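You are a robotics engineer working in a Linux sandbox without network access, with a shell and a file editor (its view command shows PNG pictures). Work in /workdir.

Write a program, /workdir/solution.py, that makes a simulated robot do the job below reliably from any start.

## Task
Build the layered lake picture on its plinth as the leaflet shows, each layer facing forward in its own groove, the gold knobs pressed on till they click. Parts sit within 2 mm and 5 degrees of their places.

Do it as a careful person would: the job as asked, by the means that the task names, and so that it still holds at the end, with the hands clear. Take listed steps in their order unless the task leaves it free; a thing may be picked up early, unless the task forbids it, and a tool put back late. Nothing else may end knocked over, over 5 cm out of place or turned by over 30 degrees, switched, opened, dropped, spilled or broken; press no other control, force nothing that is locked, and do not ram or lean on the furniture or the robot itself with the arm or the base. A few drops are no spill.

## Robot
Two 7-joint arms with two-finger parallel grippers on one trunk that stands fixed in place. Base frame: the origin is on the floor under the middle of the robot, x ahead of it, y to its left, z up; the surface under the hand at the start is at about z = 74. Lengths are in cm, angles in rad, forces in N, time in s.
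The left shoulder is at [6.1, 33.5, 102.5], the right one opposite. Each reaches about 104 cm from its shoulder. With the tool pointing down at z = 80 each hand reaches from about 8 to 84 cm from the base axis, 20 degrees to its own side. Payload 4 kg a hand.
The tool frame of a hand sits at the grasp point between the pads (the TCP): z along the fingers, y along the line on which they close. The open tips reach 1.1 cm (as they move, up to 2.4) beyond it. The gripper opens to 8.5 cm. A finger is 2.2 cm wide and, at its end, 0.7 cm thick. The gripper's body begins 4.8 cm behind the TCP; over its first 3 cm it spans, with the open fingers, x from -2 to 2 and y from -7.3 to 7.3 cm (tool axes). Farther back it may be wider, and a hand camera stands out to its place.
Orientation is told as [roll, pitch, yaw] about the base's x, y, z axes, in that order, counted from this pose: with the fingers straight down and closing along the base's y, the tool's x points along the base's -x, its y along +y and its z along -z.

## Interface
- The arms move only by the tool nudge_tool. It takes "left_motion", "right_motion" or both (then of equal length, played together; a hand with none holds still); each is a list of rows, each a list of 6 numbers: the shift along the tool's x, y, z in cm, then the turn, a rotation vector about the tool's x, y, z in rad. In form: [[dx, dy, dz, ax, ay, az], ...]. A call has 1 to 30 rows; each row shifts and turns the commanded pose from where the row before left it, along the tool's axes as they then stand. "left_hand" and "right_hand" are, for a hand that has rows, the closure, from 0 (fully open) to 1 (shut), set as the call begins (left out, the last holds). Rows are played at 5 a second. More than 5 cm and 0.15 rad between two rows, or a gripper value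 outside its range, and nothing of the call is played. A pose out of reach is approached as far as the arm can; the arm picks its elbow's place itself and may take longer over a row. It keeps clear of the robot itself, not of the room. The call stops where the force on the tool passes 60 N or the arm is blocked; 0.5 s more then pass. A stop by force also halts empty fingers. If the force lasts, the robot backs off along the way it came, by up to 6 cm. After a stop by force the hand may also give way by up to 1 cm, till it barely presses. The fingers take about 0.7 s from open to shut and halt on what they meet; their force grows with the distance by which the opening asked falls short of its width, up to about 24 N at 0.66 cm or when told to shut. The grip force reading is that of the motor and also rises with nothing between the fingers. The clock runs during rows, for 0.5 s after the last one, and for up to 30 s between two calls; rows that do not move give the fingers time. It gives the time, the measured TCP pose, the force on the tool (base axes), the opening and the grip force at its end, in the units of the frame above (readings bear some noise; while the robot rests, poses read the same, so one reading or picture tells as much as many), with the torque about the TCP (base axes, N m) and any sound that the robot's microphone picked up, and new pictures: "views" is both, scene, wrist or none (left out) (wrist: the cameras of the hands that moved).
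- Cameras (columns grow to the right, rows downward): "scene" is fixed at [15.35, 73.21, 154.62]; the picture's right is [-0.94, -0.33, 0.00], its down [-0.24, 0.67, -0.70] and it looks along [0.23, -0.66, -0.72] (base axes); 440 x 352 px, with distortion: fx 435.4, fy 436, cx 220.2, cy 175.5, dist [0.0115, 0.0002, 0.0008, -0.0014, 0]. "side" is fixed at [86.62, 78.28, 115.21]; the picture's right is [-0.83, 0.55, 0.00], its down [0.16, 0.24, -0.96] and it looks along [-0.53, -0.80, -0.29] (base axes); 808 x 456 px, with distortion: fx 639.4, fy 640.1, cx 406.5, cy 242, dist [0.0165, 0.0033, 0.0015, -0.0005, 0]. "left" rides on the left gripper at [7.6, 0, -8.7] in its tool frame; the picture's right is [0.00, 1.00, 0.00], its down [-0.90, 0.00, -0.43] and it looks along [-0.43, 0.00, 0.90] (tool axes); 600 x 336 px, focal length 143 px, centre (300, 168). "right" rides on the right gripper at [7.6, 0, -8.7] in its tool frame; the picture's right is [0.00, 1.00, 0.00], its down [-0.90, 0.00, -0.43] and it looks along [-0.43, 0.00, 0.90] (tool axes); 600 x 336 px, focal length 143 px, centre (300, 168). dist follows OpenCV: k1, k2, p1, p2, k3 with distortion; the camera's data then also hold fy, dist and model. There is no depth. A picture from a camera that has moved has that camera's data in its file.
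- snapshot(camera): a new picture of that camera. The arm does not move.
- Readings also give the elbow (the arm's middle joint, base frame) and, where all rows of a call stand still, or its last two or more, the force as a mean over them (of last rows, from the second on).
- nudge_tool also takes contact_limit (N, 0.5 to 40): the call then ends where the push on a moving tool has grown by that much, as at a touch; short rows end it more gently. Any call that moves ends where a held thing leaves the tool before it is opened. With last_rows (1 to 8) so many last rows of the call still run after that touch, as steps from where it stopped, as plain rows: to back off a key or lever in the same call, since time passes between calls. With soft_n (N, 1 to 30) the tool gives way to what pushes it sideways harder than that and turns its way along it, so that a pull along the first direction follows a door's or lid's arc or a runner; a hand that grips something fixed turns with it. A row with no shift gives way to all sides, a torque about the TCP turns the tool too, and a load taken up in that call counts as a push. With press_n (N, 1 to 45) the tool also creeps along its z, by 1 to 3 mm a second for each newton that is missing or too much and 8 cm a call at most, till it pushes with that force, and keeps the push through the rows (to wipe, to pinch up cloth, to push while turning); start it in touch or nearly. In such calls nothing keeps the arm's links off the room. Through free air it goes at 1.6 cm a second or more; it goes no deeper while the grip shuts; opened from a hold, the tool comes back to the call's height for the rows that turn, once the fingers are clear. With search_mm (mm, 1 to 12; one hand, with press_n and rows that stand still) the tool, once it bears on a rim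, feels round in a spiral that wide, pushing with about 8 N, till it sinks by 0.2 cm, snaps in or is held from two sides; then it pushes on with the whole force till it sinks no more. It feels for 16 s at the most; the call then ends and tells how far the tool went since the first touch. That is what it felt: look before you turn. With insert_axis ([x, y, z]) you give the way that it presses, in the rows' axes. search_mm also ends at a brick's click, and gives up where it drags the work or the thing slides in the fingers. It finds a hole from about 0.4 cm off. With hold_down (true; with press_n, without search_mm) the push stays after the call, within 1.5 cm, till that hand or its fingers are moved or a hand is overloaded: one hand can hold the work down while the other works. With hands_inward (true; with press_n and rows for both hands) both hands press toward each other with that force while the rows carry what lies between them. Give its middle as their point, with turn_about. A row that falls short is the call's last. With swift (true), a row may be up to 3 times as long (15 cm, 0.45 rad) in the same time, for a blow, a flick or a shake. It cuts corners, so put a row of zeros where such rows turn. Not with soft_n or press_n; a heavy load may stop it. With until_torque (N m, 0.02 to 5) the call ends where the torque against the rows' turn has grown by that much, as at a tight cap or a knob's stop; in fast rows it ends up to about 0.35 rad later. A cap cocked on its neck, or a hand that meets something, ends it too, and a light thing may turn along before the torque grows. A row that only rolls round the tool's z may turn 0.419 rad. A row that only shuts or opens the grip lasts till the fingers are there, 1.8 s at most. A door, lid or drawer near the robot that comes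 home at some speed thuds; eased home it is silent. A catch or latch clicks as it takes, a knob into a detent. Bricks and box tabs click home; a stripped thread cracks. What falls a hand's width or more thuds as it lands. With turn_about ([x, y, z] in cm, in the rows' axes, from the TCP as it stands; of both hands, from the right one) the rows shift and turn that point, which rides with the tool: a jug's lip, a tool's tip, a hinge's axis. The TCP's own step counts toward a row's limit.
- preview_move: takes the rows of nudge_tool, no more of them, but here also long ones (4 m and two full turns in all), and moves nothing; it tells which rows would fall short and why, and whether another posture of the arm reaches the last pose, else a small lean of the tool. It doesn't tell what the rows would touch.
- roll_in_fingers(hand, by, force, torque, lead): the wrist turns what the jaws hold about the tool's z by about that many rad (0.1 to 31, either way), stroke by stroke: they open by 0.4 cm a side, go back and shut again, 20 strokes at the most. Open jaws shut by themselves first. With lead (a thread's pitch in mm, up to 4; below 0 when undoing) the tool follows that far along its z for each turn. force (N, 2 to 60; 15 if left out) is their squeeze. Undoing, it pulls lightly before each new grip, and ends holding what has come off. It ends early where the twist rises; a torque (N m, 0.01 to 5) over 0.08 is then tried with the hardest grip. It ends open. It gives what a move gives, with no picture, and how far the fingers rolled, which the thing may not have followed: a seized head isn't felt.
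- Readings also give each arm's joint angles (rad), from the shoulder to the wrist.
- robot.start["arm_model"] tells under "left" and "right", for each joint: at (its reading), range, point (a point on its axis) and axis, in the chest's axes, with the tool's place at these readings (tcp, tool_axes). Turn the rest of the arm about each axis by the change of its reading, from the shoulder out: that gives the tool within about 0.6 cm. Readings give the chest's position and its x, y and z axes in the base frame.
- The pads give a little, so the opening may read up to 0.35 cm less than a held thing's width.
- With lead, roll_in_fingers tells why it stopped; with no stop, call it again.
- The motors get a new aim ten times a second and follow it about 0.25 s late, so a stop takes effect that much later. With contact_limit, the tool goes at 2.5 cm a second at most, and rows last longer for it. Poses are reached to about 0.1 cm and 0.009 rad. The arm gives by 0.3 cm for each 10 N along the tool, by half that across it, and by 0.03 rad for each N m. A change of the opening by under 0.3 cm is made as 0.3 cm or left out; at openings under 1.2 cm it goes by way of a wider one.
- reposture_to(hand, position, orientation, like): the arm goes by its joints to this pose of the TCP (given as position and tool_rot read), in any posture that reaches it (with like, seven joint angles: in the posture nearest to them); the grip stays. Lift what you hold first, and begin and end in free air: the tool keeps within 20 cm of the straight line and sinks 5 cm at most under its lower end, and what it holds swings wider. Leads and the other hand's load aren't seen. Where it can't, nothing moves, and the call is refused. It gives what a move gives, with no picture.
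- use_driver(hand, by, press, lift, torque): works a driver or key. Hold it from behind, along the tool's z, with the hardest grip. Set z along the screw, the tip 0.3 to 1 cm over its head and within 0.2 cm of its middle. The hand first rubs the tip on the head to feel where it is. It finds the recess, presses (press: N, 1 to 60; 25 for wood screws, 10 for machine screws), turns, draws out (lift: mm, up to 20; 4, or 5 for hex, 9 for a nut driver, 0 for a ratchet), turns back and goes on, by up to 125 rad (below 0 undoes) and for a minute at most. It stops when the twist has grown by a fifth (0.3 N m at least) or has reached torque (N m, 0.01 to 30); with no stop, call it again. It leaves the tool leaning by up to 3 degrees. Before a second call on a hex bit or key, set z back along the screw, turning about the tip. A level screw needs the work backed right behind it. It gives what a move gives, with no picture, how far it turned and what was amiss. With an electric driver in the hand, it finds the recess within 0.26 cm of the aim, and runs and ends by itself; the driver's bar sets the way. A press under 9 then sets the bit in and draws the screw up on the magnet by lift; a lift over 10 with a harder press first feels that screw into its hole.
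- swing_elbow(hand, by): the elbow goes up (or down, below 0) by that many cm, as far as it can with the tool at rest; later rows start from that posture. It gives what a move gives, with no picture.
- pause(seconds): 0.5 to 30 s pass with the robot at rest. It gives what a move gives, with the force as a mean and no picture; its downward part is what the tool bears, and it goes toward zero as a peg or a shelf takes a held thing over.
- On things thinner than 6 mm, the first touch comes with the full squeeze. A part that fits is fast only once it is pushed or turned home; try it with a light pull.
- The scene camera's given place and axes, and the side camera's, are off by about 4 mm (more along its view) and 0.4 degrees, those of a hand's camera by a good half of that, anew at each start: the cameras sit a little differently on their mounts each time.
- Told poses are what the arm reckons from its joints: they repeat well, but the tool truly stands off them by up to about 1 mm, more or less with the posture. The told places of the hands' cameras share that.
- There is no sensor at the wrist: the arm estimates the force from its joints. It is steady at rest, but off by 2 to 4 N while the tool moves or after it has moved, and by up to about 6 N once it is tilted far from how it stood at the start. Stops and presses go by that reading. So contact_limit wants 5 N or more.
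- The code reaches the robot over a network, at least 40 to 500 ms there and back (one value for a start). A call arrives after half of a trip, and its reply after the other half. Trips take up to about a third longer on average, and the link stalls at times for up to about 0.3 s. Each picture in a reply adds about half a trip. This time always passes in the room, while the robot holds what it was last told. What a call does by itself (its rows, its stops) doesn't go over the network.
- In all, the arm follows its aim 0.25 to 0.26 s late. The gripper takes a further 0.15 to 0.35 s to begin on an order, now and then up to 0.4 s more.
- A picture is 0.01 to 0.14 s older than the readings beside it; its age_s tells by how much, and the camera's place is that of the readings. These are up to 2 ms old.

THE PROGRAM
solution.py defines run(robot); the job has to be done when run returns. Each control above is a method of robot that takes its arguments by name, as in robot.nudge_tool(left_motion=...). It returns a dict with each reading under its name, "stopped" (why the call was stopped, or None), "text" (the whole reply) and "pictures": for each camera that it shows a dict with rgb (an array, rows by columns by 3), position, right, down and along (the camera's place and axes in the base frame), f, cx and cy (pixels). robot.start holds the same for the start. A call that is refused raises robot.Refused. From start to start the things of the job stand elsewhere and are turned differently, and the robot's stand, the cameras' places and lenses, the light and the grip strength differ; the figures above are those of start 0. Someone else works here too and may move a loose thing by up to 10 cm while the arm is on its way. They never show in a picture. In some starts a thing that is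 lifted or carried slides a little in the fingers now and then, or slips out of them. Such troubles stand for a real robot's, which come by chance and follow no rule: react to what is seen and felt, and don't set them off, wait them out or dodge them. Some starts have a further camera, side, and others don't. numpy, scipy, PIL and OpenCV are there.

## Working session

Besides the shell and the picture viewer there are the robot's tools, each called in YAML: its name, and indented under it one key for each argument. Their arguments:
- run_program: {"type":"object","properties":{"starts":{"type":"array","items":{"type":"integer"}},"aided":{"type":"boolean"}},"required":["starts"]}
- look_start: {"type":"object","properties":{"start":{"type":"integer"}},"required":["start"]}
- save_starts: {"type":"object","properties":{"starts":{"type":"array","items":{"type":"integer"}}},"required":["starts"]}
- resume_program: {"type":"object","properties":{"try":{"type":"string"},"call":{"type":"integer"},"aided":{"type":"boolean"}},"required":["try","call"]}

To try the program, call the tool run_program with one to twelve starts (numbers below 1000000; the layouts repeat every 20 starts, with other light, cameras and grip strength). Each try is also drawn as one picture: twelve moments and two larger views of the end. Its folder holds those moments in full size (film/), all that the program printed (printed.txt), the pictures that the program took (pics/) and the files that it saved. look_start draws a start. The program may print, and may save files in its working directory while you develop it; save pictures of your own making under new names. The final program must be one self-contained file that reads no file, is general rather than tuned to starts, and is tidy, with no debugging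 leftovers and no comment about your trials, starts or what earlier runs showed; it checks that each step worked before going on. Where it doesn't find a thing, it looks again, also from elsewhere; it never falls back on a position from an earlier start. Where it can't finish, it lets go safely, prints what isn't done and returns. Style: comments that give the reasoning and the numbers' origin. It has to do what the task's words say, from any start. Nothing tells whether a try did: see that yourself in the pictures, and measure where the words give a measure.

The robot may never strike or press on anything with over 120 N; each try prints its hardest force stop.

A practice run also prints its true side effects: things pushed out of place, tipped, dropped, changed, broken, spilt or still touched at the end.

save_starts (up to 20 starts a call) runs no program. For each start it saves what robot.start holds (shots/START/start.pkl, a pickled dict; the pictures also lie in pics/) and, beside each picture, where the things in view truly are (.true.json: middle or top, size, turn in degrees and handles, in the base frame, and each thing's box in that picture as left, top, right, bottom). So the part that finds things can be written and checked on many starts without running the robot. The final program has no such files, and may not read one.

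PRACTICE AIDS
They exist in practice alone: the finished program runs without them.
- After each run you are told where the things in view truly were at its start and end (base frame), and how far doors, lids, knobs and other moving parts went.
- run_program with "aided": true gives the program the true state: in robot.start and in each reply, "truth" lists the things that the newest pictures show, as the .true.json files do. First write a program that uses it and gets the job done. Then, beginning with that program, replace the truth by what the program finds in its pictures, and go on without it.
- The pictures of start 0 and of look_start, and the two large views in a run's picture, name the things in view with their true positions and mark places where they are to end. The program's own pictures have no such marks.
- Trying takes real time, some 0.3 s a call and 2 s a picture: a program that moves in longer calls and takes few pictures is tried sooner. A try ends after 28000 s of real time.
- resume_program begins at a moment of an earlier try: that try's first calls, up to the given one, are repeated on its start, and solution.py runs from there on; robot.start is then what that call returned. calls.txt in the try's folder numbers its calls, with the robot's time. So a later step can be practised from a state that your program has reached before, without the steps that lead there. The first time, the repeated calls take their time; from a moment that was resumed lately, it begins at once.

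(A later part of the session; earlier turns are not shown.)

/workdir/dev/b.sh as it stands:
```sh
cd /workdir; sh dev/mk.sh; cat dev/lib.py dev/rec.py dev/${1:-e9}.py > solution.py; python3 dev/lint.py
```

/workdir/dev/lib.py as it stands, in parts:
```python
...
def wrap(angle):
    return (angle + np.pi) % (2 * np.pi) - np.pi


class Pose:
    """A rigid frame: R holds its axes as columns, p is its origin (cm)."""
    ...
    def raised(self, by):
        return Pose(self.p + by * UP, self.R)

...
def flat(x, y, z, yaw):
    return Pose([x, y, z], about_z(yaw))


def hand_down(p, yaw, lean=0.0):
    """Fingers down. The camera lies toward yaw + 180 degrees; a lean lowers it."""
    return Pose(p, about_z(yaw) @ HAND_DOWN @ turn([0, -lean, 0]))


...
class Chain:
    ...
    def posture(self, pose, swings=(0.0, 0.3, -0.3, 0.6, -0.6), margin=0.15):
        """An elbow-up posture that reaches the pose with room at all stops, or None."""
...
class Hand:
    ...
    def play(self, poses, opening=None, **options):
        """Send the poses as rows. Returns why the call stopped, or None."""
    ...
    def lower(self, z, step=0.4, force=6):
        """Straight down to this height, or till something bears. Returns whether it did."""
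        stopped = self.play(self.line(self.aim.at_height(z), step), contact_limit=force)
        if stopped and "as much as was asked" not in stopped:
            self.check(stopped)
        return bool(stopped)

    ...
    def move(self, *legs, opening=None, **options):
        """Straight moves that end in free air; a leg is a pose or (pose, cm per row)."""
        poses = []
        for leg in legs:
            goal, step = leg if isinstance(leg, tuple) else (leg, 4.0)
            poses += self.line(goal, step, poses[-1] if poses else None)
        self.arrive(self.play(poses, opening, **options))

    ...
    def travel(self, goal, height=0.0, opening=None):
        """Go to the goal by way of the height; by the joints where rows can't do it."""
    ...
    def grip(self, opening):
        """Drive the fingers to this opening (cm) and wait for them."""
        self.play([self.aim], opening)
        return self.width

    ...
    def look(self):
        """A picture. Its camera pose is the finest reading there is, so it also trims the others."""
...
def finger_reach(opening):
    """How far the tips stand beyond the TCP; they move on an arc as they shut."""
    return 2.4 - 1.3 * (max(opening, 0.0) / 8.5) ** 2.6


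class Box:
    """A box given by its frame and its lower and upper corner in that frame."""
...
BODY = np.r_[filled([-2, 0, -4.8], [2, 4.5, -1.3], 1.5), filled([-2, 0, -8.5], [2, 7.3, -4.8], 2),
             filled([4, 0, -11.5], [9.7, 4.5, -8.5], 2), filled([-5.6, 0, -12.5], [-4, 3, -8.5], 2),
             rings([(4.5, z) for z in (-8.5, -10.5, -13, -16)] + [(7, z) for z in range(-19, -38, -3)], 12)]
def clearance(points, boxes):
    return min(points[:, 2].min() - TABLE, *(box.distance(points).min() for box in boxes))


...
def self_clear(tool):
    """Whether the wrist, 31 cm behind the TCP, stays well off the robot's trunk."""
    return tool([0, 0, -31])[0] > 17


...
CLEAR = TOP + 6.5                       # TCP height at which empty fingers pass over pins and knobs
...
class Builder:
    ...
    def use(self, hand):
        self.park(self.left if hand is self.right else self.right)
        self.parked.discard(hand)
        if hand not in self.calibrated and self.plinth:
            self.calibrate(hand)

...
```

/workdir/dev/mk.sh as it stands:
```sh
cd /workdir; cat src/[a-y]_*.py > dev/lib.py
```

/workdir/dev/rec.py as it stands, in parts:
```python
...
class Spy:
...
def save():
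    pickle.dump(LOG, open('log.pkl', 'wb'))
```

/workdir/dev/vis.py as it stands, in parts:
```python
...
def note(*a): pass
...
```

View /workdir/v/a.png

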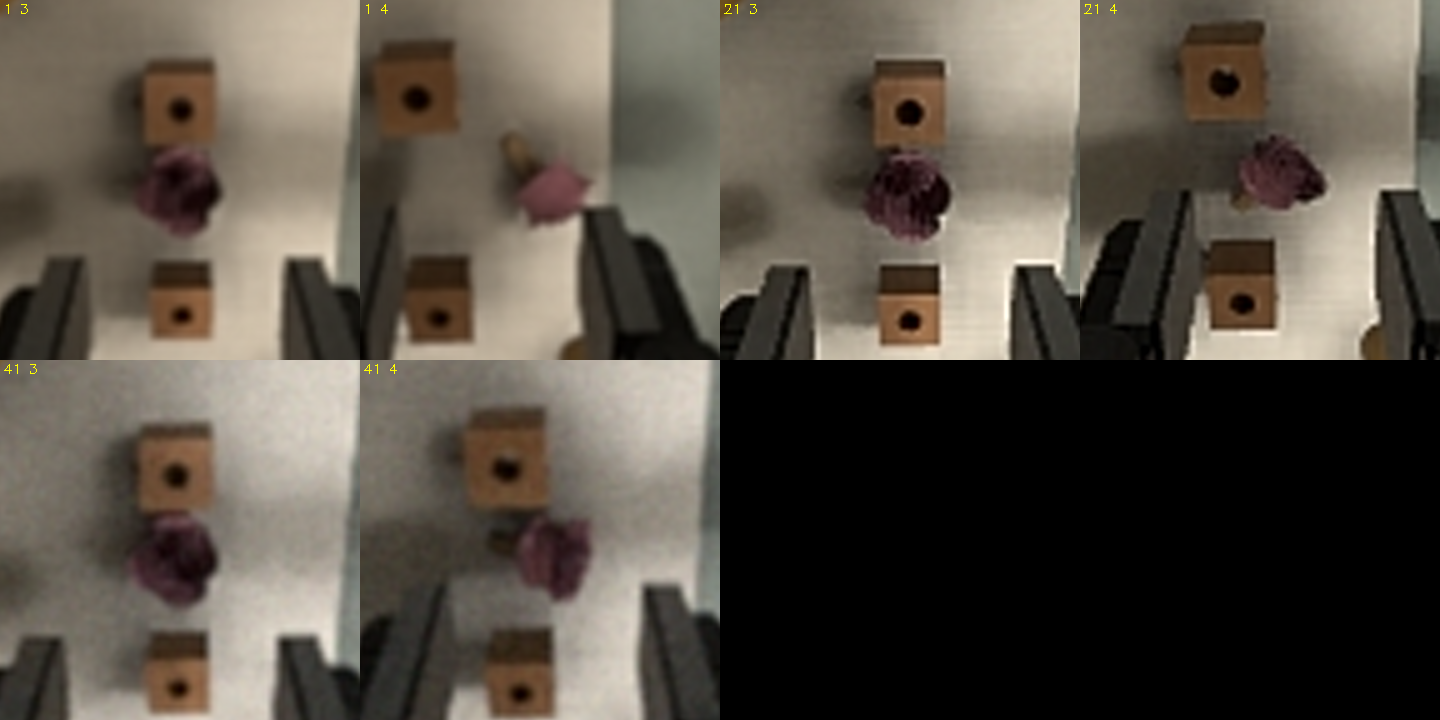

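```bash
cd /workdir; cat > dev/e11.py <<'E'

def run(robot):
    robot=Spy(robot); b=Builder(robot); h=b.right
    try:
        b.use(h); h.travel(hand_down([47,-15,108],0),CLEAR); h.look()
        h.grip(0); h.play([h.aim]*2); note('empty',h.reply['right_gripper_force']); print('empty',h.reply['right_gripper_force'])
        T=robot.truth
        boxes=[Box(flat(*t['centre'],np.radians(t['yaw'])),-np.array(t['size'])/2,np.array(t['size'])/2) for t in T if t['size'][2]>5]
        roses=[t for t in T if 'rose' in t['name'] and t['tilt']<6]
        seed=int(abs(robot.start['right_position'][0])*100)
        for n,t in enumerate(roses):
            c=np.array(t['centre']); mode=(seed+n*(1+seed//4%3))%4
            lean,depth=[(0,0.85),(0,0.15),(0.7,0.15),(0.7,0.8)][mode]
            def pose(yaw): return hand_down(c+[0,0,0.75],yaw,lean)*Pose([0,0,depth-finger_reach(2.2)])
            ys=[y for y in np.arange(24)*np.pi/12 if h.chain.posture(pose(y),margin=0.3) is not None and self_clear(pose(y))]
            yaw=max(ys,key=lambda y:min(3,clearance(pose(y)(BODY),boxes))-0.1*abs(wrap(y)))
            h.travel(pose(yaw).raised(4),CLEAR,3.4); h.look()
            t=min((u for u in robot.truth if 'rose' in u['name']),key=lambda u:np.linalg.norm(np.array(u['centre'])-c)); c=np.array(t['centre'])
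            if t['tilt']>6: continue
            p=pose(yaw); h.move(p.raised(2.5))
            if h.lower(p.p[2],0.5,8): print('met'); h.move(p.raised(4)); continue
            out=[]
            for o in (2.0,1.69,1.38,1.07,0):
                h.grip(o); heard=str(h.reply.get('heard')); h.play([h.aim]*2); r=h.reply; heard+=str(r.get('heard'))
                out.append('%.1f:%.2f/%.0f%s'%(o,h.width,r['right_gripper_force'],'!'*('crack' in heard)))
            h.look()
            print('m',mode,'z',c[2],'clr %.1f'%clearance(p(BODY),boxes),*out); note('m',mode,*out)
            h.grip(3.2); h.move(p.raised(4))
    except Exception:
        note(traceback.format_exc()[-900:]); print('CRASH')
    finally: save()
E
sh dev/b.sh e11
```

```text
never used: ['TRUTH', 'build', 'os', 'run']
unused in small_spots {'count'}
```

run_program:
  starts: [100,101,103,105,107,108,109,111,112,114]
  aided: true

```text
start 100: the program ran to its end; ended at 8 s after 5 calls; force stops 0; side effects: none; picture: runs/019_start100/film.png
truly, at the start (base frame, cm): picture plinth middle [31.8, 3.7, 75.2], turned 86.0 degrees; grooved frame side middle [46.5, -16.3, 81.5], turned -90.0 degrees; grooved frame side middle [46.5, -23.3, 81.5], turned -90.0 degrees; window mount middle [30.7, 27.7, 79.6], turned -92.0 degrees; reeds layer middle [38.2, 27.5, 79.6], turned -92.0 degrees; boat layer middle [45.8, 27.3, 79.6], turned -92.0 degrees; lake layer middle [26.9, 27.8, 79.6], turned -92.0 degrees; pines layer middle [49.6, 27.2, 79.6], turned -92.0 degrees; mountain layer middle [34.5, 27.6, 79.6], turned -92.0 degrees; sky layer middle [42.0, 27.4, 79.6], turned -92.0 degrees; open top plate middle [39.0, -31.3, 75.9], turned 0.0 degrees; pegged paper rose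 middle [27.6, -26.4, 76.1], turned -43.0 degrees; pegged paper rose middle [32.4, -9.2, 75.3], turned 166.0 degrees; gold knob middle [38.6, -25.0, 75.8], turned -116.0 degrees; gold knob middle [32.4, -25.3, 75.8], turned 178.0 degrees; lake picture leaflet middle [72.9, 3.7, 87.3], turned -88.0 degrees
truly, at the end (base frame, cm): picture plinth middle [31.8, 3.7, 75.2], turned 86.0 degrees; grooved frame side middle [46.5, -16.3, 81.5], turned -90.0 degrees; grooved frame side middle [46.5, -23.3, 81.5], turned -90.0 degrees; window mount middle [30.7, 27.7, 79.6], turned -92.0 degrees; reeds layer middle [38.2, 27.5, 79.6], turned -92.0 degrees; boat layer middle [45.8, 27.3, 79.6], turned -92.0 degrees; lake layer middle [26.9, 27.8, 79.6], turned -92.0 degrees; pines layer middle [49.6, 27.2, 79.6], turned -92.0 degrees; mountain layer middle [34.5, 27.6, 79.6], turned -92.0 degrees; sky layer middle [42.0, 27.4, 79.6], turned -92.0 degrees; open top plate middle [39.0, -31.3, 75.9], turned 0.0 degrees; pegged paper rose middle [27.6, -26.4, 76.1], turned -43.0 degrees; pegged paper rose middle [32.4, -9.2, 75.3], turned 166.0 degrees; gold knob middle [38.6, -25.0, 75.8], turned -116.0 degrees; gold knob middle [32.4, -25.3, 75.8], turned 178.0 degrees; picture frame board middle [39.0, -23.5, 75.2], turned -90.0 degrees
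empty 21.1
CRASH

start 101: the program ran to its end; ended at 55 s after 40 calls; force stops 0; side effects: none; picture: runs/019_start101/film.png
truly, at the start (base frame, cm): picture plinth middle [55.5, 1.6, 75.2], turned 80.0 degrees; grooved frame side middle [61.5, -16.3, 81.5], turned -90.0 degrees; grooved frame side middle [61.5, -23.3, 81.5], turned -90.0 degrees; window mount middle [45.2, 28.3, 79.6], turned -92.0 degrees; reeds layer middle [52.8, 28.1, 79.6], turned -92.0 degrees; boat layer middle [60.4, 27.9, 79.6], turned -92.0 degrees; lake layer middle [41.4, 28.4, 79.6], turned -92.0 degrees; pines layer middle [64.2, 27.8, 79.6], turned -92.0 degrees; mountain layer middle [49.0, 28.2, 79.6], turned -92.0 degrees; sky layer middle [56.6, 28.0, 79.6], turned -92.0 degrees; open top plate middle [54.0, -31.3, 75.9], turned 0.0 degrees; pegged paper rose middle [46.0, -15.5, 76.1], turned -56.0 degrees; pegged paper rose middle [40.1, -28.7, 76.1], turned -170.0 degrees; gold knob middle [52.9, -11.4, 75.8], turned -52.0 degrees; gold knob middle [40.9, -20.1, 75.8], turned 16.0 degrees; picture layer board middle [52.8, 28.1, 75.0], turned -92.0 degrees
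truly, at the end (base frame, cm): picture plinth middle [55.5, 1.6, 75.2], turned 80.0 degrees; grooved frame side middle [61.5, -16.3, 81.5], turned -90.0 degrees; grooved frame side middle [61.5, -23.3, 81.5], turned -90.0 degrees; window mount middle [45.2, 28.3, 79.6], turned -92.0 degrees; reeds layer middle [52.8, 28.1, 79.6], turned -92.0 degrees; boat layer middle [60.4, 27.9, 79.6], turned -92.0 degrees; lake layer middle [41.4, 28.4, 79.6], turned -92.0 degrees; pines layer middle [64.2, 27.8, 79.6], turned -92.0 degrees; mountain layer middle [49.0, 28.2, 79.6], turned -92.0 degrees; sky layer middle [56.6, 28.0, 79.6], turned -92.0 degrees; open top plate middle [54.0, -31.3, 75.9], turned 0.0 degrees; pegged paper rose middle [46.0, -15.6, 76.1], turned -54.0 degrees; pegged paper rose middle [38.9, -28.4, 74.8], turned -178.0 degrees; gold knob middle [52.9, -11.4, 75.8], turned -52.0 degrees; gold knob middle [40.9, -20.1, 75.8], turned 16.0 degrees; picture frame board middle [54.0, -23.5, 75.2], turned -90.0 degrees
empty 23.8
m 0 z 76.1 clr 5.7 2.0:2.32/10 1.7:2.21/17 1.4:2.11/26 1.1:2.11/26 0.0:2.11/26
m 3 z 76.1 clr 3.8 2.0:2.27/11 1.7:2.27/22 1.4:2.24/27 1.1:2.24/27 0.0:2.24/27

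start 103: the program ran to its end; ended at 50 s after 41 calls; force stops 0; side effects: none; picture: runs/019_start103/film.png
truly, at the start (base frame, cm): picture plinth middle [38.5, 2.4, 75.2], turned 67.0 degrees; grooved frame side middle [51.5, -16.2, 81.5], turned -90.0 degrees; grooved frame side middle [51.5, -23.2, 81.5], turned -90.0 degrees; window mount middle [36.4, 28.5, 79.6], turned -90.0 degrees; reeds layer middle [44.0, 28.5, 79.6], turned -90.0 degrees; boat layer middle [51.6, 28.5, 79.6], turned -90.0 degrees; lake layer middle [32.6, 28.5, 79.6], turned -90.0 degrees; pines layer middle [55.4, 28.5, 79.6], turned -90.0 degrees; mountain layer middle [40.2, 28.5, 79.6], turned -90.0 degrees; sky layer middle [47.8, 28.5, 79.6], turned -90.0 degrees; open top plate middle [44.0, -31.3, 75.9], turned 0.0 degrees; pegged paper rose middle [46.6, -11.4, 76.1], turned 76.0 degrees; pegged paper rose middle [41.2, -11.3, 76.1], turned -106.0 degrees; gold knob middle [30.7, -28.7, 75.8], turned -105.0 degrees; gold knob middle [41.4, -18.4, 75.8], turned 70.0 degrees; picture layer board middle [44.0, 28.5, 75.0], turned -90.0 degrees
truly, at the end (base frame, cm): picture plinth middle [38.5, 2.4, 75.2], turned 67.0 degrees; grooved frame side middle [51.5, -16.2, 81.5], turned -90.0 degrees; grooved frame side middle [51.5, -23.2, 81.5], turned -90.0 degrees; window mount middle [36.4, 28.5, 79.6], turned -90.0 degrees; reeds layer middle [44.0, 28.5, 79.6], turned -90.0 degrees; boat layer middle [51.6, 28.5, 79.6], turned -90.0 degrees; lake layer middle [32.6, 28.5, 79.6], turned -90.0 degrees; pines layer middle [55.4, 28.5, 79.6], turned -90.0 degrees; mountain layer middle [40.2, 28.5, 79.6], turned -90.0 degrees; sky layer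 middle [47.8, 28.5, 79.6], turned -90.0 degrees; open top plate middle [44.0, -31.3, 75.9], turned 0.0 degrees; pegged paper rose middle [46.6, -11.3, 76.1], turned 76.0 degrees; pegged paper rose middle [41.2, -11.2, 76.1], turned -106.0 degrees; gold knob middle [30.7, -28.7, 75.8], turned -105.0 degrees; gold knob middle [41.4, -18.4, 75.8], turned 70.0 degrees; picture frame board middle [44.0, -23.5, 75.2], turned -90.0 degrees
empty 13.0
m 3 z 76.1 clr 3.2 2.0:2.32/5 1.7:2.32/13 1.4:2.28/21 1.1:2.28/22 0.0:2.28/22
m 2 z 76.1 clr 4.2 2.0:2.32/6 1.7:2.32/12 1.4:2.28/22 1.1:2.28/22 0.0:2.28/22

start 105: the program ran to its end; ended at 54 s after 39 calls; force stops 0; side effects: none; picture: runs/019_start105/film.png
truly, at the start (base frame, cm): picture plinth middle [31.9, 0.8, 75.2], turned 104.0 degrees; grooved frame side middle [46.5, -16.3, 81.5], turned -90.0 degrees; grooved frame side middle [46.5, -23.3, 81.5], turned -90.0 degrees; window mount middle [30.7, 28.1, 79.6], turned -93.0 degrees; reeds layer middle [38.3, 27.7, 79.6], turned -93.0 degrees; boat layer middle [45.9, 27.3, 79.6], turned -93.0 degrees; lake layer middle [26.9, 28.4, 79.6], turned -93.0 degrees; pines layer middle [49.7, 27.1, 79.6], turned -93.0 degrees; mountain layer middle [34.5, 27.9, 79.6], turned -93.0 degrees; sky layer middle [42.1, 27.5, 79.6], turned -93.0 degrees; open top plate middle [39.0, -31.3, 75.9], turned 0.0 degrees; pegged paper rose middle [27.3, -31.0, 76.1], turned 117.0 degrees; pegged paper rose middle [31.4, -19.3, 76.1], turned -130.0 degrees; gold knob middle [40.3, -20.5, 75.8], turned -81.0 degrees; gold knob middle [49.0, -6.2, 75.0], turned 83.0 degrees; picture layer board middle [38.3, 27.7, 75.0], turned -93.0 degrees
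truly, at the end (base frame, cm): picture plinth middle [31.9, 0.8, 75.2], turned 104.0 degrees; grooved frame side middle [46.5, -16.3, 81.5], turned -90.0 degrees; grooved frame side middle [46.5, -23.3, 81.5], turned -90.0 degrees; window mount middle [30.7, 28.1, 79.6], turned -93.0 degrees; reeds layer middle [38.3, 27.7, 79.6], turned -93.0 degrees; boat layer middle [45.9, 27.3, 79.6], turned -93.0 degrees; lake layer middle [26.9, 28.4, 79.6], turned -93.0 degrees; pines layer middle [49.7, 27.1, 79.6], turned -93.0 degrees; mountain layer middle [34.5, 27.9, 79.6], turned -93.0 degrees; sky layer middle [42.1, 27.5, 79.6], turned -93.0 degrees; open top plate middle [39.0, -31.3, 75.9], turned 0.0 degrees; pegged paper rose middle [27.3, -31.0, 76.1], turned 117.0 degrees; pegged paper rose middle [31.4, -19.4, 76.1], turned -134.0 degrees; gold knob middle [40.3, -20.5, 75.8], turned -80.0 degrees; gold knob middle [49.0, -6.2, 75.0], turned 83.0 degrees; picture frame board middle [39.0, -23.5, 75.2], turned -90.0 degrees
empty 27.5
m 2 z 76.1 clr 4.2 2.0:2.27/10 1.7:2.24/20 1.4:2.16/32 1.1:2.16/32 0.0:2.16/33
m 1 z 76.1 clr 6.4 2.0:2.24/10 1.7:2.24/20 1.4:2.11/32 1.1:2.11/32 0.0:2.11/32

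start 107: the program ran to its end; ended at 57 s after 41 calls; force stops 0; side effects: none; picture: runs/019_start107/film.png
truly, at the start (base frame, cm): picture plinth middle [42.9, -12.8, 75.2], turned 57.0 degrees; grooved frame side middle [51.9, -31.2, 81.5], turned -89.0 degrees; grooved frame side middle [52.0, -38.2, 81.5], turned -89.0 degrees; window mount middle [36.4, 13.5, 79.6], turned -90.0 degrees; reeds layer middle [44.0, 13.5, 79.6], turned -90.0 degrees; boat layer middle [51.6, 13.5, 79.6], turned -90.0 degrees; lake layer middle [32.6, 13.5, 79.6], turned -90.0 degrees; pines layer middle [55.4, 13.5, 79.6], turned -90.0 degrees; mountain layer middle [40.2, 13.5, 79.6], turned -90.0 degrees; sky layer middle [47.8, 13.5, 79.6], turned -90.0 degrees; open top plate middle [44.7, -46.4, 75.9], turned 1.0 degrees; pegged paper rose middle [35.3, -36.0, 76.1], turned -10.0 degrees; pegged paper rose middle [59.0, -21.7, 75.3], turned 18.0 degrees; gold knob middle [32.6, -44.8, 75.8], turned 143.0 degrees; gold knob middle [45.6, -26.6, 75.8], turned 178.0 degrees; picture layer board middle [44.0, 13.5, 75.0], turned -90.0 degrees
truly, at the end (base frame, cm): picture plinth middle [42.9, -12.8, 75.2], turned 57.0 degrees; grooved frame side middle [51.9, -31.2, 81.5], turned -89.0 degrees; grooved frame side middle [52.0, -38.2, 81.5], turned -89.0 degrees; window mount middle [36.4, 13.5, 79.6], turned -90.0 degrees; reeds layer middle [44.0, 13.5, 79.6], turned -90.0 degrees; boat layer middle [51.6, 13.5, 79.6], turned -90.0 degrees; lake layer middle [32.6, 13.5, 79.6], turned -90.0 degrees; pines layer middle [55.4, 13.5, 79.6], turned -90.0 degrees; mountain layer middle [40.2, 13.5, 79.6], turned -90.0 degrees; sky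 layer middle [47.8, 13.5, 79.6], turned -90.0 degrees; open top plate middle [44.7, -46.4, 75.9], turned 1.0 degrees; pegged paper rose middle [35.2, -36.0, 76.1], turned -11.0 degrees; pegged paper rose middle [59.0, -21.7, 75.3], turned 17.0 degrees; gold knob middle [32.6, -44.8, 75.8], turned 143.0 degrees; gold knob middle [45.6, -26.6, 75.8], turned 178.0 degrees; lake picture leaflet middle [75.5, -13.5, 87.3], turned -91.0 degrees
empty 17.1
m 3 z 76.1 clr 3.8 2.0:2.28/8 1.7:2.24/17 1.4:2.24/23 1.1:2.24/22 0.0:2.24/22
m 2 z 75.3 clr 3.4 2.0:2.24/8 1.7:2.24/21 1.4:2.24/22 1.1:2.24/21 0.0:2.24/22

start 108: the program ran to its end; ended at 55 s after 42 calls; force stops 0; side effects: none; picture: runs/019_start108/film.png
truly, at the start (base frame, cm): picture plinth middle [52.0, -2.4, 75.2], turned -83.0 degrees; grooved frame side middle [56.5, -21.3, 81.5], turned -90.0 degrees; grooved frame side middle [56.5, -28.3, 81.5], turned -90.0 degrees; window mount middle [39.2, 23.5, 79.6], turned -88.0 degrees; reeds layer middle [46.8, 23.8, 79.6], turned -88.0 degrees; boat layer middle [54.4, 24.0, 79.6], turned -88.0 degrees; lake layer middle [35.4, 23.4, 79.6], turned -88.0 degrees; pines layer middle [58.2, 24.1, 79.6], turned -88.0 degrees; mountain layer middle [43.0, 23.6, 79.6], turned -88.0 degrees; sky layer middle [50.6, 23.9, 79.6], turned -88.0 degrees; open top plate middle [49.0, -36.3, 75.9], turned 0.0 degrees; pegged paper rose middle [47.8, -25.7, 76.1], turned 95.0 degrees; pegged paper rose middle [34.1, -21.6, 75.3], turned -17.0 degrees; gold knob middle [38.0, -10.4, 75.0], turned 126.0 degrees; gold knob middle [36.0, -35.5, 75.8], turned 106.0 degrees; picture layer board middle [46.8, 23.8, 75.0], turned -88.0 degrees
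truly, at the end (base frame, cm): picture plinth middle [52.0, -2.4, 75.2], turned -83.0 degrees; grooved frame side middle [56.5, -21.3, 81.5], turned -90.0 degrees; grooved frame side middle [56.5, -28.3, 81.5], turned -90.0 degrees; window mount middle [39.2, 23.5, 79.6], turned -88.0 degrees; reeds layer middle [46.8, 23.8, 79.6], turned -88.0 degrees; boat layer middle [54.4, 24.0, 79.6], turned -88.0 degrees; lake layer middle [35.4, 23.4, 79.6], turned -88.0 degrees; pines layer middle [58.2, 24.1, 79.6], turned -88.0 degrees; mountain layer middle [43.0, 23.6, 79.6], turned -88.0 degrees; sky layer middle [50.6, 23.9, 79.6], turned -88.0 degrees; open top plate middle [49.0, -36.3, 75.9], turned 0.0 degrees; pegged paper rose middle [47.9, -25.6, 76.1], turned 98.0 degrees; pegged paper rose middle [34.2, -21.5, 75.3], turned -17.0 degrees; gold knob middle [38.0, -10.4, 75.0], turned 126.0 degrees; gold knob middle [36.0, -35.5, 75.8], turned 106.0 degrees; picture frame board middle [49.0, -28.5, 75.2], turned -90.0 degrees
empty 19.3
m 3 z 76.1 clr 3.7 2.0:2.30/6 1.7:2.27/15 1.4:2.23/23 1.1:2.23/22 0.0:2.23/22
m 2 z 75.3 clr 3.4 2.0:2.30/9 1.7:2.30/14 1.4:2.27/24 1.1:2.27/23 0.0:2.27/23

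start 109: the program ran to its end; ended at 8 s after 5 calls; force stops 0; side effects: none; picture: runs/019_start109/film.png
truly, at the start (base frame, cm): picture plinth middle [36.1, -9.3, 75.2], turned 95.0 degrees; grooved frame side middle [51.5, -26.2, 81.5], turned -90.0 degrees; grooved frame side middle [51.5, -33.2, 81.5], turned -90.0 degrees; window mount middle [37.3, 17.3, 79.6], turned -97.0 degrees; reeds layer middle [44.8, 16.3, 79.6], turned -97.0 degrees; boat layer middle [52.4, 15.4, 79.6], turned -97.0 degrees; lake layer middle [33.5, 17.7, 79.6], turned -97.0 degrees; pines layer middle [56.2, 14.9, 79.6], turned -97.0 degrees; mountain layer middle [41.1, 16.8, 79.6], turned -97.0 degrees; sky layer middle [48.6, 15.9, 79.6], turned -97.0 degrees; open top plate middle [44.0, -41.3, 75.9], turned 0.0 degrees; pegged paper rose middle [29.7, -36.4, 75.3], turned 46.0 degrees; pegged paper rose middle [31.0, -24.0, 76.1], turned -117.0 degrees; gold knob middle [37.5, -21.5, 75.8], turned 27.0 degrees; gold knob middle [44.5, -30.4, 75.8], turned 97.0 degrees; picture layer board middle [44.8, 16.3, 75.0], turned -97.0 degrees
truly, at the end (base frame, cm): picture plinth middle [36.1, -9.3, 75.2], turned 95.0 degrees; grooved frame side middle [51.5, -26.2, 81.5], turned -90.0 degrees; grooved frame side middle [51.5, -33.2, 81.5], turned -90.0 degrees; window mount middle [37.3, 17.3, 79.6], turned -97.0 degrees; reeds layer middle [44.8, 16.3, 79.6], turned -97.0 degrees; boat layer middle [52.4, 15.4, 79.6], turned -97.0 degrees; lake layer middle [33.5, 17.7, 79.6], turned -97.0 degrees; pines layer middle [56.2, 14.9, 79.6], turned -97.0 degrees; mountain layer middle [41.1, 16.8, 79.6], turned -97.0 degrees; sky layer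 middle [48.6, 15.9, 79.6], turned -97.0 degrees; open top plate middle [44.0, -41.3, 75.9], turned 0.0 degrees; pegged paper rose middle [29.7, -36.4, 75.3], turned 46.0 degrees; pegged paper rose middle [31.0, -24.0, 76.1], turned -117.0 degrees; gold knob middle [37.5, -21.5, 75.8], turned 27.0 degrees; gold knob middle [44.5, -30.4, 75.8], turned 97.0 degrees; picture frame board middle [44.0, -33.5, 75.2], turned -90.0 degrees
empty 21.0
CRASH

start 111: the program ran to its end; ended at 70 s after 41 calls; force stops 0; side effects: none; picture: runs/019_start111/film.png
truly, at the start (base frame, cm): picture plinth middle [37.0, -11.4, 75.2], turned 6.0 degrees; grooved frame side middle [46.7, -32.0, 81.5], turned -92.0 degrees; grooved frame side middle [46.5, -39.0, 81.5], turned -92.0 degrees; window mount middle [30.3, 12.7, 79.6], turned -99.0 degrees; reeds layer middle [37.9, 11.6, 79.6], turned -99.0 degrees; boat layer middle [45.4, 10.4, 79.6], turned -99.0 degrees; lake layer middle [26.6, 13.3, 79.6], turned -99.0 degrees; pines layer middle [49.1, 9.8, 79.6], turned -99.0 degrees; mountain layer middle [34.1, 12.1, 79.6], turned -99.0 degrees; sky layer middle [41.6, 11.0, 79.6], turned -99.0 degrees; open top plate middle [38.7, -46.8, 75.9], turned -2.0 degrees; pegged paper rose middle [33.3, -39.9, 76.1], turned 63.0 degrees; pegged paper rose middle [26.9, -43.5, 76.1], turned -1.0 degrees; gold knob middle [39.9, -24.2, 75.0], turned -47.0 degrees; gold knob middle [26.1, -32.2, 75.8], turned 148.0 degrees; picture frame board middle [39.0, -39.0, 75.2], turned -92.0 degrees
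truly, at the end (base frame, cm): picture plinth middle [37.0, -11.4, 75.2], turned 6.0 degrees; grooved frame side middle [46.7, -32.0, 81.5], turned -92.0 degrees; grooved frame side middle [46.5, -39.0, 81.5], turned -92.0 degrees; window mount middle [30.3, 12.7, 79.6], turned -99.0 degrees; reeds layer middle [37.9, 11.6, 79.6], turned -99.0 degrees; boat layer middle [45.4, 10.4, 79.6], turned -99.0 degrees; lake layer middle [26.6, 13.3, 79.6], turned -99.0 degrees; pines layer middle [49.1, 9.8, 79.6], turned -99.0 degrees; mountain layer middle [34.1, 12.1, 79.6], turned -99.0 degrees; sky layer middle [41.6, 11.0, 79.6], turned -99.0 degrees; open top plate middle [38.7, -46.8, 75.9], turned -2.0 degrees; pegged paper rose middle [33.4, -40.0, 76.1], turned 63.0 degrees; pegged paper rose middle [26.9, -43.5, 76.1], turned 0.0 degrees; gold knob middle [39.9, -24.2, 75.0], turned -47.0 degrees; gold knob middle [26.1, -32.2, 75.8], turned 148.0 degrees; picture frame board middle [39.0, -39.0, 75.2], turned -92.0 degrees
empty 27.7
m 2 z 76.1 clr 4.2 2.0:2.32/10 1.7:2.28/23 1.4:2.17/31 1.1:2.17/31 0.0:2.17/31
m 3 z 76.1 clr 3.8 2.0:2.24/9 1.7:2.20/19 1.4:2.13/31 1.1:2.13/32 0.0:2.13/32

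start 112: the program ran to its end; ended at 25 s after 22 calls; force stops 0; side effects: none; picture: runs/019_start112/film.png
truly, at the start (base frame, cm): picture plinth middle [45.9, 1.4, 75.2], turned 180.0 degrees; grooved frame side middle [51.5, -16.3, 81.5], turned -90.0 degrees; grooved frame side middle [51.5, -23.3, 81.5], turned -90.0 degrees; window mount middle [37.5, 27.1, 79.6], turned -81.0 degrees; reeds layer middle [45.0, 28.2, 79.6], turned -81.0 degrees; boat layer middle [52.5, 29.3, 79.6], turned -81.0 degrees; lake layer middle [33.7, 26.5, 79.6], turned -81.0 degrees; pines layer middle [56.3, 29.9, 79.6], turned -81.0 degrees; mountain layer middle [41.2, 27.6, 79.6], turned -81.0 degrees; sky layer middle [48.8, 28.8, 79.6], turned -81.0 degrees; open top plate middle [44.0, -31.3, 75.9], turned 0.0 degrees; pegged paper rose middle [29.3, -21.7, 75.3], turned -107.0 degrees; pegged paper rose middle [32.2, -28.1, 76.1], turned 135.0 degrees; gold knob middle [33.9, -21.3, 75.8], turned -101.0 degrees; gold knob middle [48.5, -8.6, 75.0], turned -104.0 degrees; picture layer board middle [45.0, 28.2, 75.0], turned -81.0 degrees
truly, at the end (base frame, cm): picture plinth middle [45.9, 1.4, 75.2], turned 180.0 degrees; grooved frame side middle [51.5, -16.3, 81.5], turned -90.0 degrees; grooved frame side middle [51.5, -23.3, 81.5], turned -90.0 degrees; window mount middle [37.5, 27.1, 79.6], turned -81.0 degrees; reeds layer middle [45.0, 28.2, 79.6], turned -81.0 degrees; boat layer middle [52.5, 29.3, 79.6], turned -81.0 degrees; lake layer middle [33.7, 26.5, 79.6], turned -81.0 degrees; pines layer middle [56.3, 29.9, 79.6], turned -81.0 degrees; mountain layer middle [41.2, 27.6, 79.6], turned -81.0 degrees; sky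 layer middle [48.8, 28.8, 79.6], turned -81.0 degrees; open top plate middle [44.0, -31.3, 75.9], turned 0.0 degrees; pegged paper rose middle [29.3, -21.6, 75.3], turned -106.0 degrees; pegged paper rose middle [32.2, -28.1, 76.1], turned 135.0 degrees; gold knob middle [33.9, -21.3, 75.8], turned -101.0 degrees; gold knob middle [48.5, -8.6, 75.0], turned -104.0 degrees; picture frame board middle [44.0, -23.5, 75.2], turned -90.0 degrees
empty 16.2
m 1 z 75.3 clr 5.6 2.0:2.29/6 1.7:2.24/13 1.4:2.24/21 1.1:2.24/21 0.0:2.24/21
CRASH

start 114: the program ran to its end; ended at 62 s after 42 calls; force stops 0; side effects: none; picture: runs/019_start114/film.png
truly, at the start (base frame, cm): picture plinth middle [50.0, 1.7, 75.2], turned 177.0 degrees; grooved frame side middle [61.5, -16.3, 81.5], turned -90.0 degrees; grooved frame side middle [61.5, -23.3, 81.5], turned -90.0 degrees; window mount middle [46.4, 27.2, 79.6], turned -82.0 degrees; reeds layer middle [53.9, 28.3, 79.6], turned -82.0 degrees; boat layer middle [61.5, 29.3, 79.6], turned -82.0 degrees; lake layer middle [42.6, 26.7, 79.6], turned -82.0 degrees; pines layer middle [65.2, 29.8, 79.6], turned -82.0 degrees; mountain layer middle [50.2, 27.8, 79.6], turned -82.0 degrees; sky layer middle [57.7, 28.8, 79.6], turned -82.0 degrees; open top plate middle [54.0, -31.3, 75.9], turned 0.0 degrees; pegged paper rose middle [52.9, -10.3, 75.3], turned 143.0 degrees; pegged paper rose middle [41.3, -27.0, 76.1], turned 56.0 degrees; gold knob middle [41.8, -10.1, 75.0], turned -159.0 degrees; gold knob middle [54.9, -21.0, 75.8], turned 40.0 degrees; picture layer board middle [53.9, 28.3, 75.0], turned -82.0 degrees
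truly, at the end (base frame, cm): picture plinth middle [50.0, 1.7, 75.2], turned 177.0 degrees; grooved frame side middle [61.5, -16.3, 81.5], turned -90.0 degrees; grooved frame side middle [61.5, -23.3, 81.5], turned -90.0 degrees; window mount middle [46.4, 27.2, 79.6], turned -82.0 degrees; reeds layer middle [53.9, 28.3, 79.6], turned -82.0 degrees; boat layer middle [61.5, 29.3, 79.6], turned -82.0 degrees; lake layer middle [42.6, 26.7, 79.6], turned -82.0 degrees; pines layer middle [65.2, 29.8, 79.6], turned -82.0 degrees; mountain layer middle [50.2, 27.8, 79.6], turned -82.0 degrees; sky layer middle [57.7, 28.8, 79.6], turned -82.0 degrees; open top plate middle [54.0, -31.3, 75.9], turned 0.0 degrees; pegged paper rose middle [52.9, -10.3, 75.3], turned 144.0 degrees; pegged paper rose middle [41.3, -27.0, 76.1], turned 55.0 degrees; gold knob middle [41.8, -10.1, 75.0], turned -159.0 degrees; gold knob middle [54.9, -21.0, 75.8], turned 40.0 degrees; picture frame board middle [54.0, -23.5, 75.2], turned -90.0 degrees
empty 31.6
m 2 z 75.3 clr 3.4 2.0:2.28/14 1.7:2.20/22 1.4:2.12/37 1.1:2.12/36 0.0:2.12/37
m 0 z 76.1 clr 5.7 2.0:2.28/14 1.7:2.24/24 1.4:2.08/33 1.1:2.08/33 0.0:2.08/33
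```

```bash
cd /workdir; sed -i 's/for o in (2.0,1.69,1.38,1.07,0):/for o in (2.75,2.44,2.13,1.82,1.51,1.2,0):/; s/ and self_clear(pose(y))//' dev/e11.py; sh dev/b.sh e11
```

```text
never used: ['TRUTH', 'build', 'os', 'run']
unused in small_spots {'count'}
```

run_program:
  starts: [1,21,2,6]
  aided: true

```text
start 1: the program ran to its end; ended at 35 s after 28 calls; force stops 0; side effects: sb rose1 broken; picture: runs/020_start1/film.png
truly, at the start (base frame, cm): picture plinth middle [55.5, 1.6, 75.2], turned 80.0 degrees; grooved frame side middle [61.5, -16.3, 81.5], turned -90.0 degrees; grooved frame side middle [61.5, -23.3, 81.5], turned -90.0 degrees; window mount middle [45.2, 28.3, 79.6], turned -92.0 degrees; reeds layer middle [52.8, 28.1, 79.6], turned -92.0 degrees; boat layer middle [60.4, 27.9, 79.6], turned -92.0 degrees; lake layer middle [41.4, 28.4, 79.6], turned -92.0 degrees; pines layer middle [64.2, 27.8, 79.6], turned -92.0 degrees; mountain layer middle [49.0, 28.2, 79.6], turned -92.0 degrees; sky layer middle [56.6, 28.0, 79.6], turned -92.0 degrees; open top plate middle [54.0, -31.3, 75.9], turned 0.0 degrees; pegged paper rose middle [46.0, -15.5, 76.1], turned -56.0 degrees; pegged paper rose middle [40.1, -28.7, 76.1], turned -170.0 degrees; gold knob middle [52.9, -11.4, 75.8], turned -52.0 degrees; gold knob middle [40.9, -20.1, 75.8], turned 16.0 degrees; picture layer board middle [52.8, 28.1, 75.0], turned -92.0 degrees
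truly, at the end (base frame, cm): picture plinth middle [55.5, 1.6, 75.2], turned 80.0 degrees; grooved frame side middle [61.5, -16.3, 81.5], turned -90.0 degrees; grooved frame side middle [61.5, -23.3, 81.5], turned -90.0 degrees; window mount middle [45.2, 28.3, 79.6], turned -92.0 degrees; reeds layer middle [52.8, 28.1, 79.6], turned -92.0 degrees; boat layer middle [60.4, 27.9, 79.6], turned -92.0 degrees; lake layer middle [41.4, 28.4, 79.6], turned -92.0 degrees; pines layer middle [64.2, 27.8, 79.6], turned -92.0 degrees; mountain layer middle [49.0, 28.2, 79.6], turned -92.0 degrees; sky layer middle [56.6, 28.0, 79.6], turned -92.0 degrees; open top plate middle [54.0, -31.3, 75.9], turned 0.0 degrees; pegged paper rose middle [47.9, -19.8, 75.6], turned -58.0 degrees; pegged paper rose middle [40.1, -28.7, 76.1], turned -170.0 degrees; gold knob middle [52.9, -11.4, 75.8], turned -52.0 degrees; gold knob middle [40.9, -20.1, 75.8], turned 16.0 degrees; picture frame board middle [54.0, -23.5, 75.2], turned -90.0 degrees
empty 32.3
m 3 z 76.1 clr 3.8 2.8:2.81/0 2.4:2.48/0 2.1:2.31/5 1.8:2.28/20 1.5:2.12/24 1.2:2.04/36! 0.0:2.04/36

start 21: the program ran to its end; ended at 73 s after 50 calls; force stops 0; side effects: sb rose0 broken; sb rose1 broken; picture: runs/020_start21/film.png
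truly, at the start (base frame, cm): picture plinth middle [55.5, 1.6, 75.2], turned 80.0 degrees; grooved frame side middle [61.5, -16.3, 81.5], turned -90.0 degrees; grooved frame side middle [61.5, -23.3, 81.5], turned -90.0 degrees; window mount middle [45.2, 28.3, 79.6], turned -92.0 degrees; reeds layer middle [52.8, 28.1, 79.6], turned -92.0 degrees; boat layer middle [60.4, 27.9, 79.6], turned -92.0 degrees; lake layer middle [41.4, 28.4, 79.6], turned -92.0 degrees; pines layer middle [64.2, 27.8, 79.6], turned -92.0 degrees; mountain layer middle [49.0, 28.2, 79.6], turned -92.0 degrees; sky layer middle [56.6, 28.0, 79.6], turned -92.0 degrees; open top plate middle [54.0, -31.3, 75.9], turned 0.0 degrees; pegged paper rose middle [46.0, -15.5, 76.1], turned -56.0 degrees; pegged paper rose middle [40.1, -28.7, 76.1], turned -170.0 degrees; gold knob middle [52.9, -11.4, 75.8], turned -52.0 degrees; gold knob middle [40.9, -20.1, 75.8], turned 16.0 degrees; picture layer board middle [52.8, 28.1, 75.0], turned -92.0 degrees
truly, at the end (base frame, cm): picture plinth middle [55.5, 1.6, 75.2], turned 80.0 degrees; grooved frame side middle [61.5, -16.2, 81.5], turned -90.0 degrees; grooved frame side middle [61.5, -23.2, 81.5], turned -90.0 degrees; window mount middle [45.2, 28.3, 79.6], turned -92.0 degrees; reeds layer middle [52.8, 28.1, 79.6], turned -92.0 degrees; boat layer middle [60.4, 27.9, 79.6], turned -92.0 degrees; lake layer middle [41.4, 28.4, 79.6], turned -92.0 degrees; pines layer middle [64.2, 27.8, 79.6], turned -92.0 degrees; mountain layer middle [49.0, 28.2, 79.6], turned -92.0 degrees; sky layer middle [56.6, 28.0, 79.6], turned -92.0 degrees; open top plate middle [54.0, -31.3, 75.9], turned 0.0 degrees; pegged paper rose middle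 [46.0, -15.7, 76.1], turned -56.0 degrees; pegged paper rose middle [40.1, -28.6, 76.1], turned -170.0 degrees; gold knob middle [52.9, -11.3, 75.8], turned -53.0 degrees; gold knob middle [40.9, -20.0, 75.8], turned 16.0 degrees; picture frame board middle [54.0, -23.5, 75.2], turned -90.0 degrees
empty 32.0
m 3 z 76.1 clr 3.8 2.8:2.80/0 2.4:2.48/0 2.1:2.27/5 1.8:2.25/18 1.5:2.08/26 1.2:1.93/36! 0.0:1.88/36
m 2 z 76.1 clr 4.2 2.8:2.75/0 2.4:2.45/0 2.1:2.33/5 1.8:2.27/22 1.5:2.20/26 1.2:2.05/36! 0.0:2.05/36

start 2: the program ran to its end; ended at 10 s after 6 calls; force stops 0; side effects: none; picture: runs/020_start2/film.png
truly, at the start (base frame, cm): picture plinth middle [39.2, 2.7, 75.2], turned 52.0 degrees; grooved frame side middle [51.5, -16.3, 81.5], turned -90.0 degrees; grooved frame side middle [51.5, -23.3, 81.5], turned -90.0 degrees; window mount middle [34.7, 27.9, 79.6], turned -88.0 degrees; reeds layer middle [42.3, 28.2, 79.6], turned -88.0 degrees; boat layer middle [49.9, 28.5, 79.6], turned -88.0 degrees; lake layer middle [30.9, 27.8, 79.6], turned -88.0 degrees; pines layer middle [53.7, 28.7, 79.6], turned -88.0 degrees; mountain layer middle [38.5, 28.1, 79.6], turned -88.0 degrees; sky layer middle [46.1, 28.4, 79.6], turned -88.0 degrees; open top plate middle [44.0, -31.3, 75.9], turned 0.0 degrees; pegged paper rose middle [32.3, -30.6, 76.1], turned 161.0 degrees; pegged paper rose middle [40.3, -16.8, 76.4], turned 44.0 degrees; gold knob middle [27.4, -25.5, 74.9], turned -102.0 degrees; gold knob middle [36.2, -9.6, 74.9], turned 178.0 degrees; picture frame board middle [44.0, -23.5, 75.2], turned -90.0 degrees
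truly, at the end (base frame, cm): picture plinth middle [39.2, 2.7, 75.2], turned 52.0 degrees; grooved frame side middle [51.5, -16.3, 81.5], turned -90.0 degrees; grooved frame side middle [51.5, -23.3, 81.5], turned -90.0 degrees; window mount middle [34.7, 27.9, 79.6], turned -88.0 degrees; reeds layer middle [42.3, 28.2, 79.6], turned -88.0 degrees; boat layer middle [49.9, 28.5, 79.6], turned -88.0 degrees; lake layer middle [30.9, 27.8, 79.6], turned -88.0 degrees; pines layer middle [53.7, 28.7, 79.6], turned -88.0 degrees; mountain layer middle [38.5, 28.1, 79.6], turned -88.0 degrees; sky layer middle [46.1, 28.4, 79.6], turned -88.0 degrees; open top plate middle [44.0, -31.3, 75.9], turned 0.0 degrees; pegged paper rose middle [32.3, -30.6, 76.1], turned 161.0 degrees; pegged paper rose middle [40.3, -16.8, 76.4], turned 44.0 degrees; gold knob middle [27.4, -25.5, 74.9], turned -102.0 degrees; gold knob middle [36.2, -9.6, 74.9], turned 178.0 degrees; picture frame board middle [44.0, -23.5, 75.2], turned -90.0 degrees
empty 29.1
CRASH

start 6: the program ran to its end; ended at 38 s after 27 calls; force stops 0; side effects: sb rose1 broken; picture: runs/020_start6/film.png
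truly, at the start (base frame, cm): picture plinth middle [55.6, 3.3, 75.2], turned 14.0 degrees; grooved frame side middle [60.3, -16.6, 81.5], turned -91.0 degrees; grooved frame side middle [60.1, -23.6, 81.5], turned -91.0 degrees; window mount middle [44.2, 26.6, 79.6], turned -93.0 degrees; reeds layer middle [51.8, 26.3, 79.6], turned -93.0 degrees; boat layer middle [59.4, 25.9, 79.6], turned -93.0 degrees; lake layer middle [40.4, 26.8, 79.6], turned -93.0 degrees; pines layer middle [63.2, 25.7, 79.6], turned -93.0 degrees; mountain layer middle [48.0, 26.4, 79.6], turned -93.0 degrees; sky layer middle [55.6, 26.1, 79.6], turned -93.0 degrees; open top plate middle [52.4, -31.4, 75.9], turned -1.0 degrees; pegged paper rose middle [49.5, -9.8, 74.8], turned 55.0 degrees; pegged paper rose middle [39.1, -25.8, 76.1], turned 37.0 degrees; gold knob middle [56.9, -9.7, 74.9], turned 174.0 degrees; gold knob middle [44.3, -9.8, 74.9], turned -2.0 degrees; picture frame board middle [52.6, -23.6, 75.2], turned -91.0 degrees
truly, at the end (base frame, cm): picture plinth middle [55.6, 3.3, 75.2], turned 14.0 degrees; grooved frame side middle [60.3, -16.6, 81.5], turned -91.0 degrees; grooved frame side middle [60.1, -23.6, 81.5], turned -91.0 degrees; window mount middle [44.2, 26.6, 79.6], turned -93.0 degrees; reeds layer middle [51.8, 26.3, 79.6], turned -93.0 degrees; boat layer middle [59.4, 25.9, 79.6], turned -93.0 degrees; lake layer middle [40.4, 26.8, 79.6], turned -93.0 degrees; pines layer middle [63.2, 25.7, 79.6], turned -93.0 degrees; mountain layer middle [48.0, 26.4, 79.6], turned -93.0 degrees; sky layer middle [55.6, 26.1, 79.6], turned -93.0 degrees; open top plate middle [52.4, -31.4, 75.9], turned -1.0 degrees; pegged paper rose middle [49.5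, -9.8, 74.8], turned 55.0 degrees; pegged paper rose middle [39.1, -25.8, 76.1], turned 38.0 degrees; gold knob middle [56.9, -9.7, 74.9], turned 174.0 degrees; gold knob middle [44.3, -9.8, 74.9], turned -2.0 degrees; picture frame board middle [52.6, -23.6, 75.2], turned -91.0 degrees
empty 30.5
m 1 z 76.1 clr 6.4 2.8:2.79/0 2.4:2.48/0 2.1:2.31/6 1.8:2.27/17 1.5:2.16/24 1.2:1.96/24! 0.0:1.76/39
```

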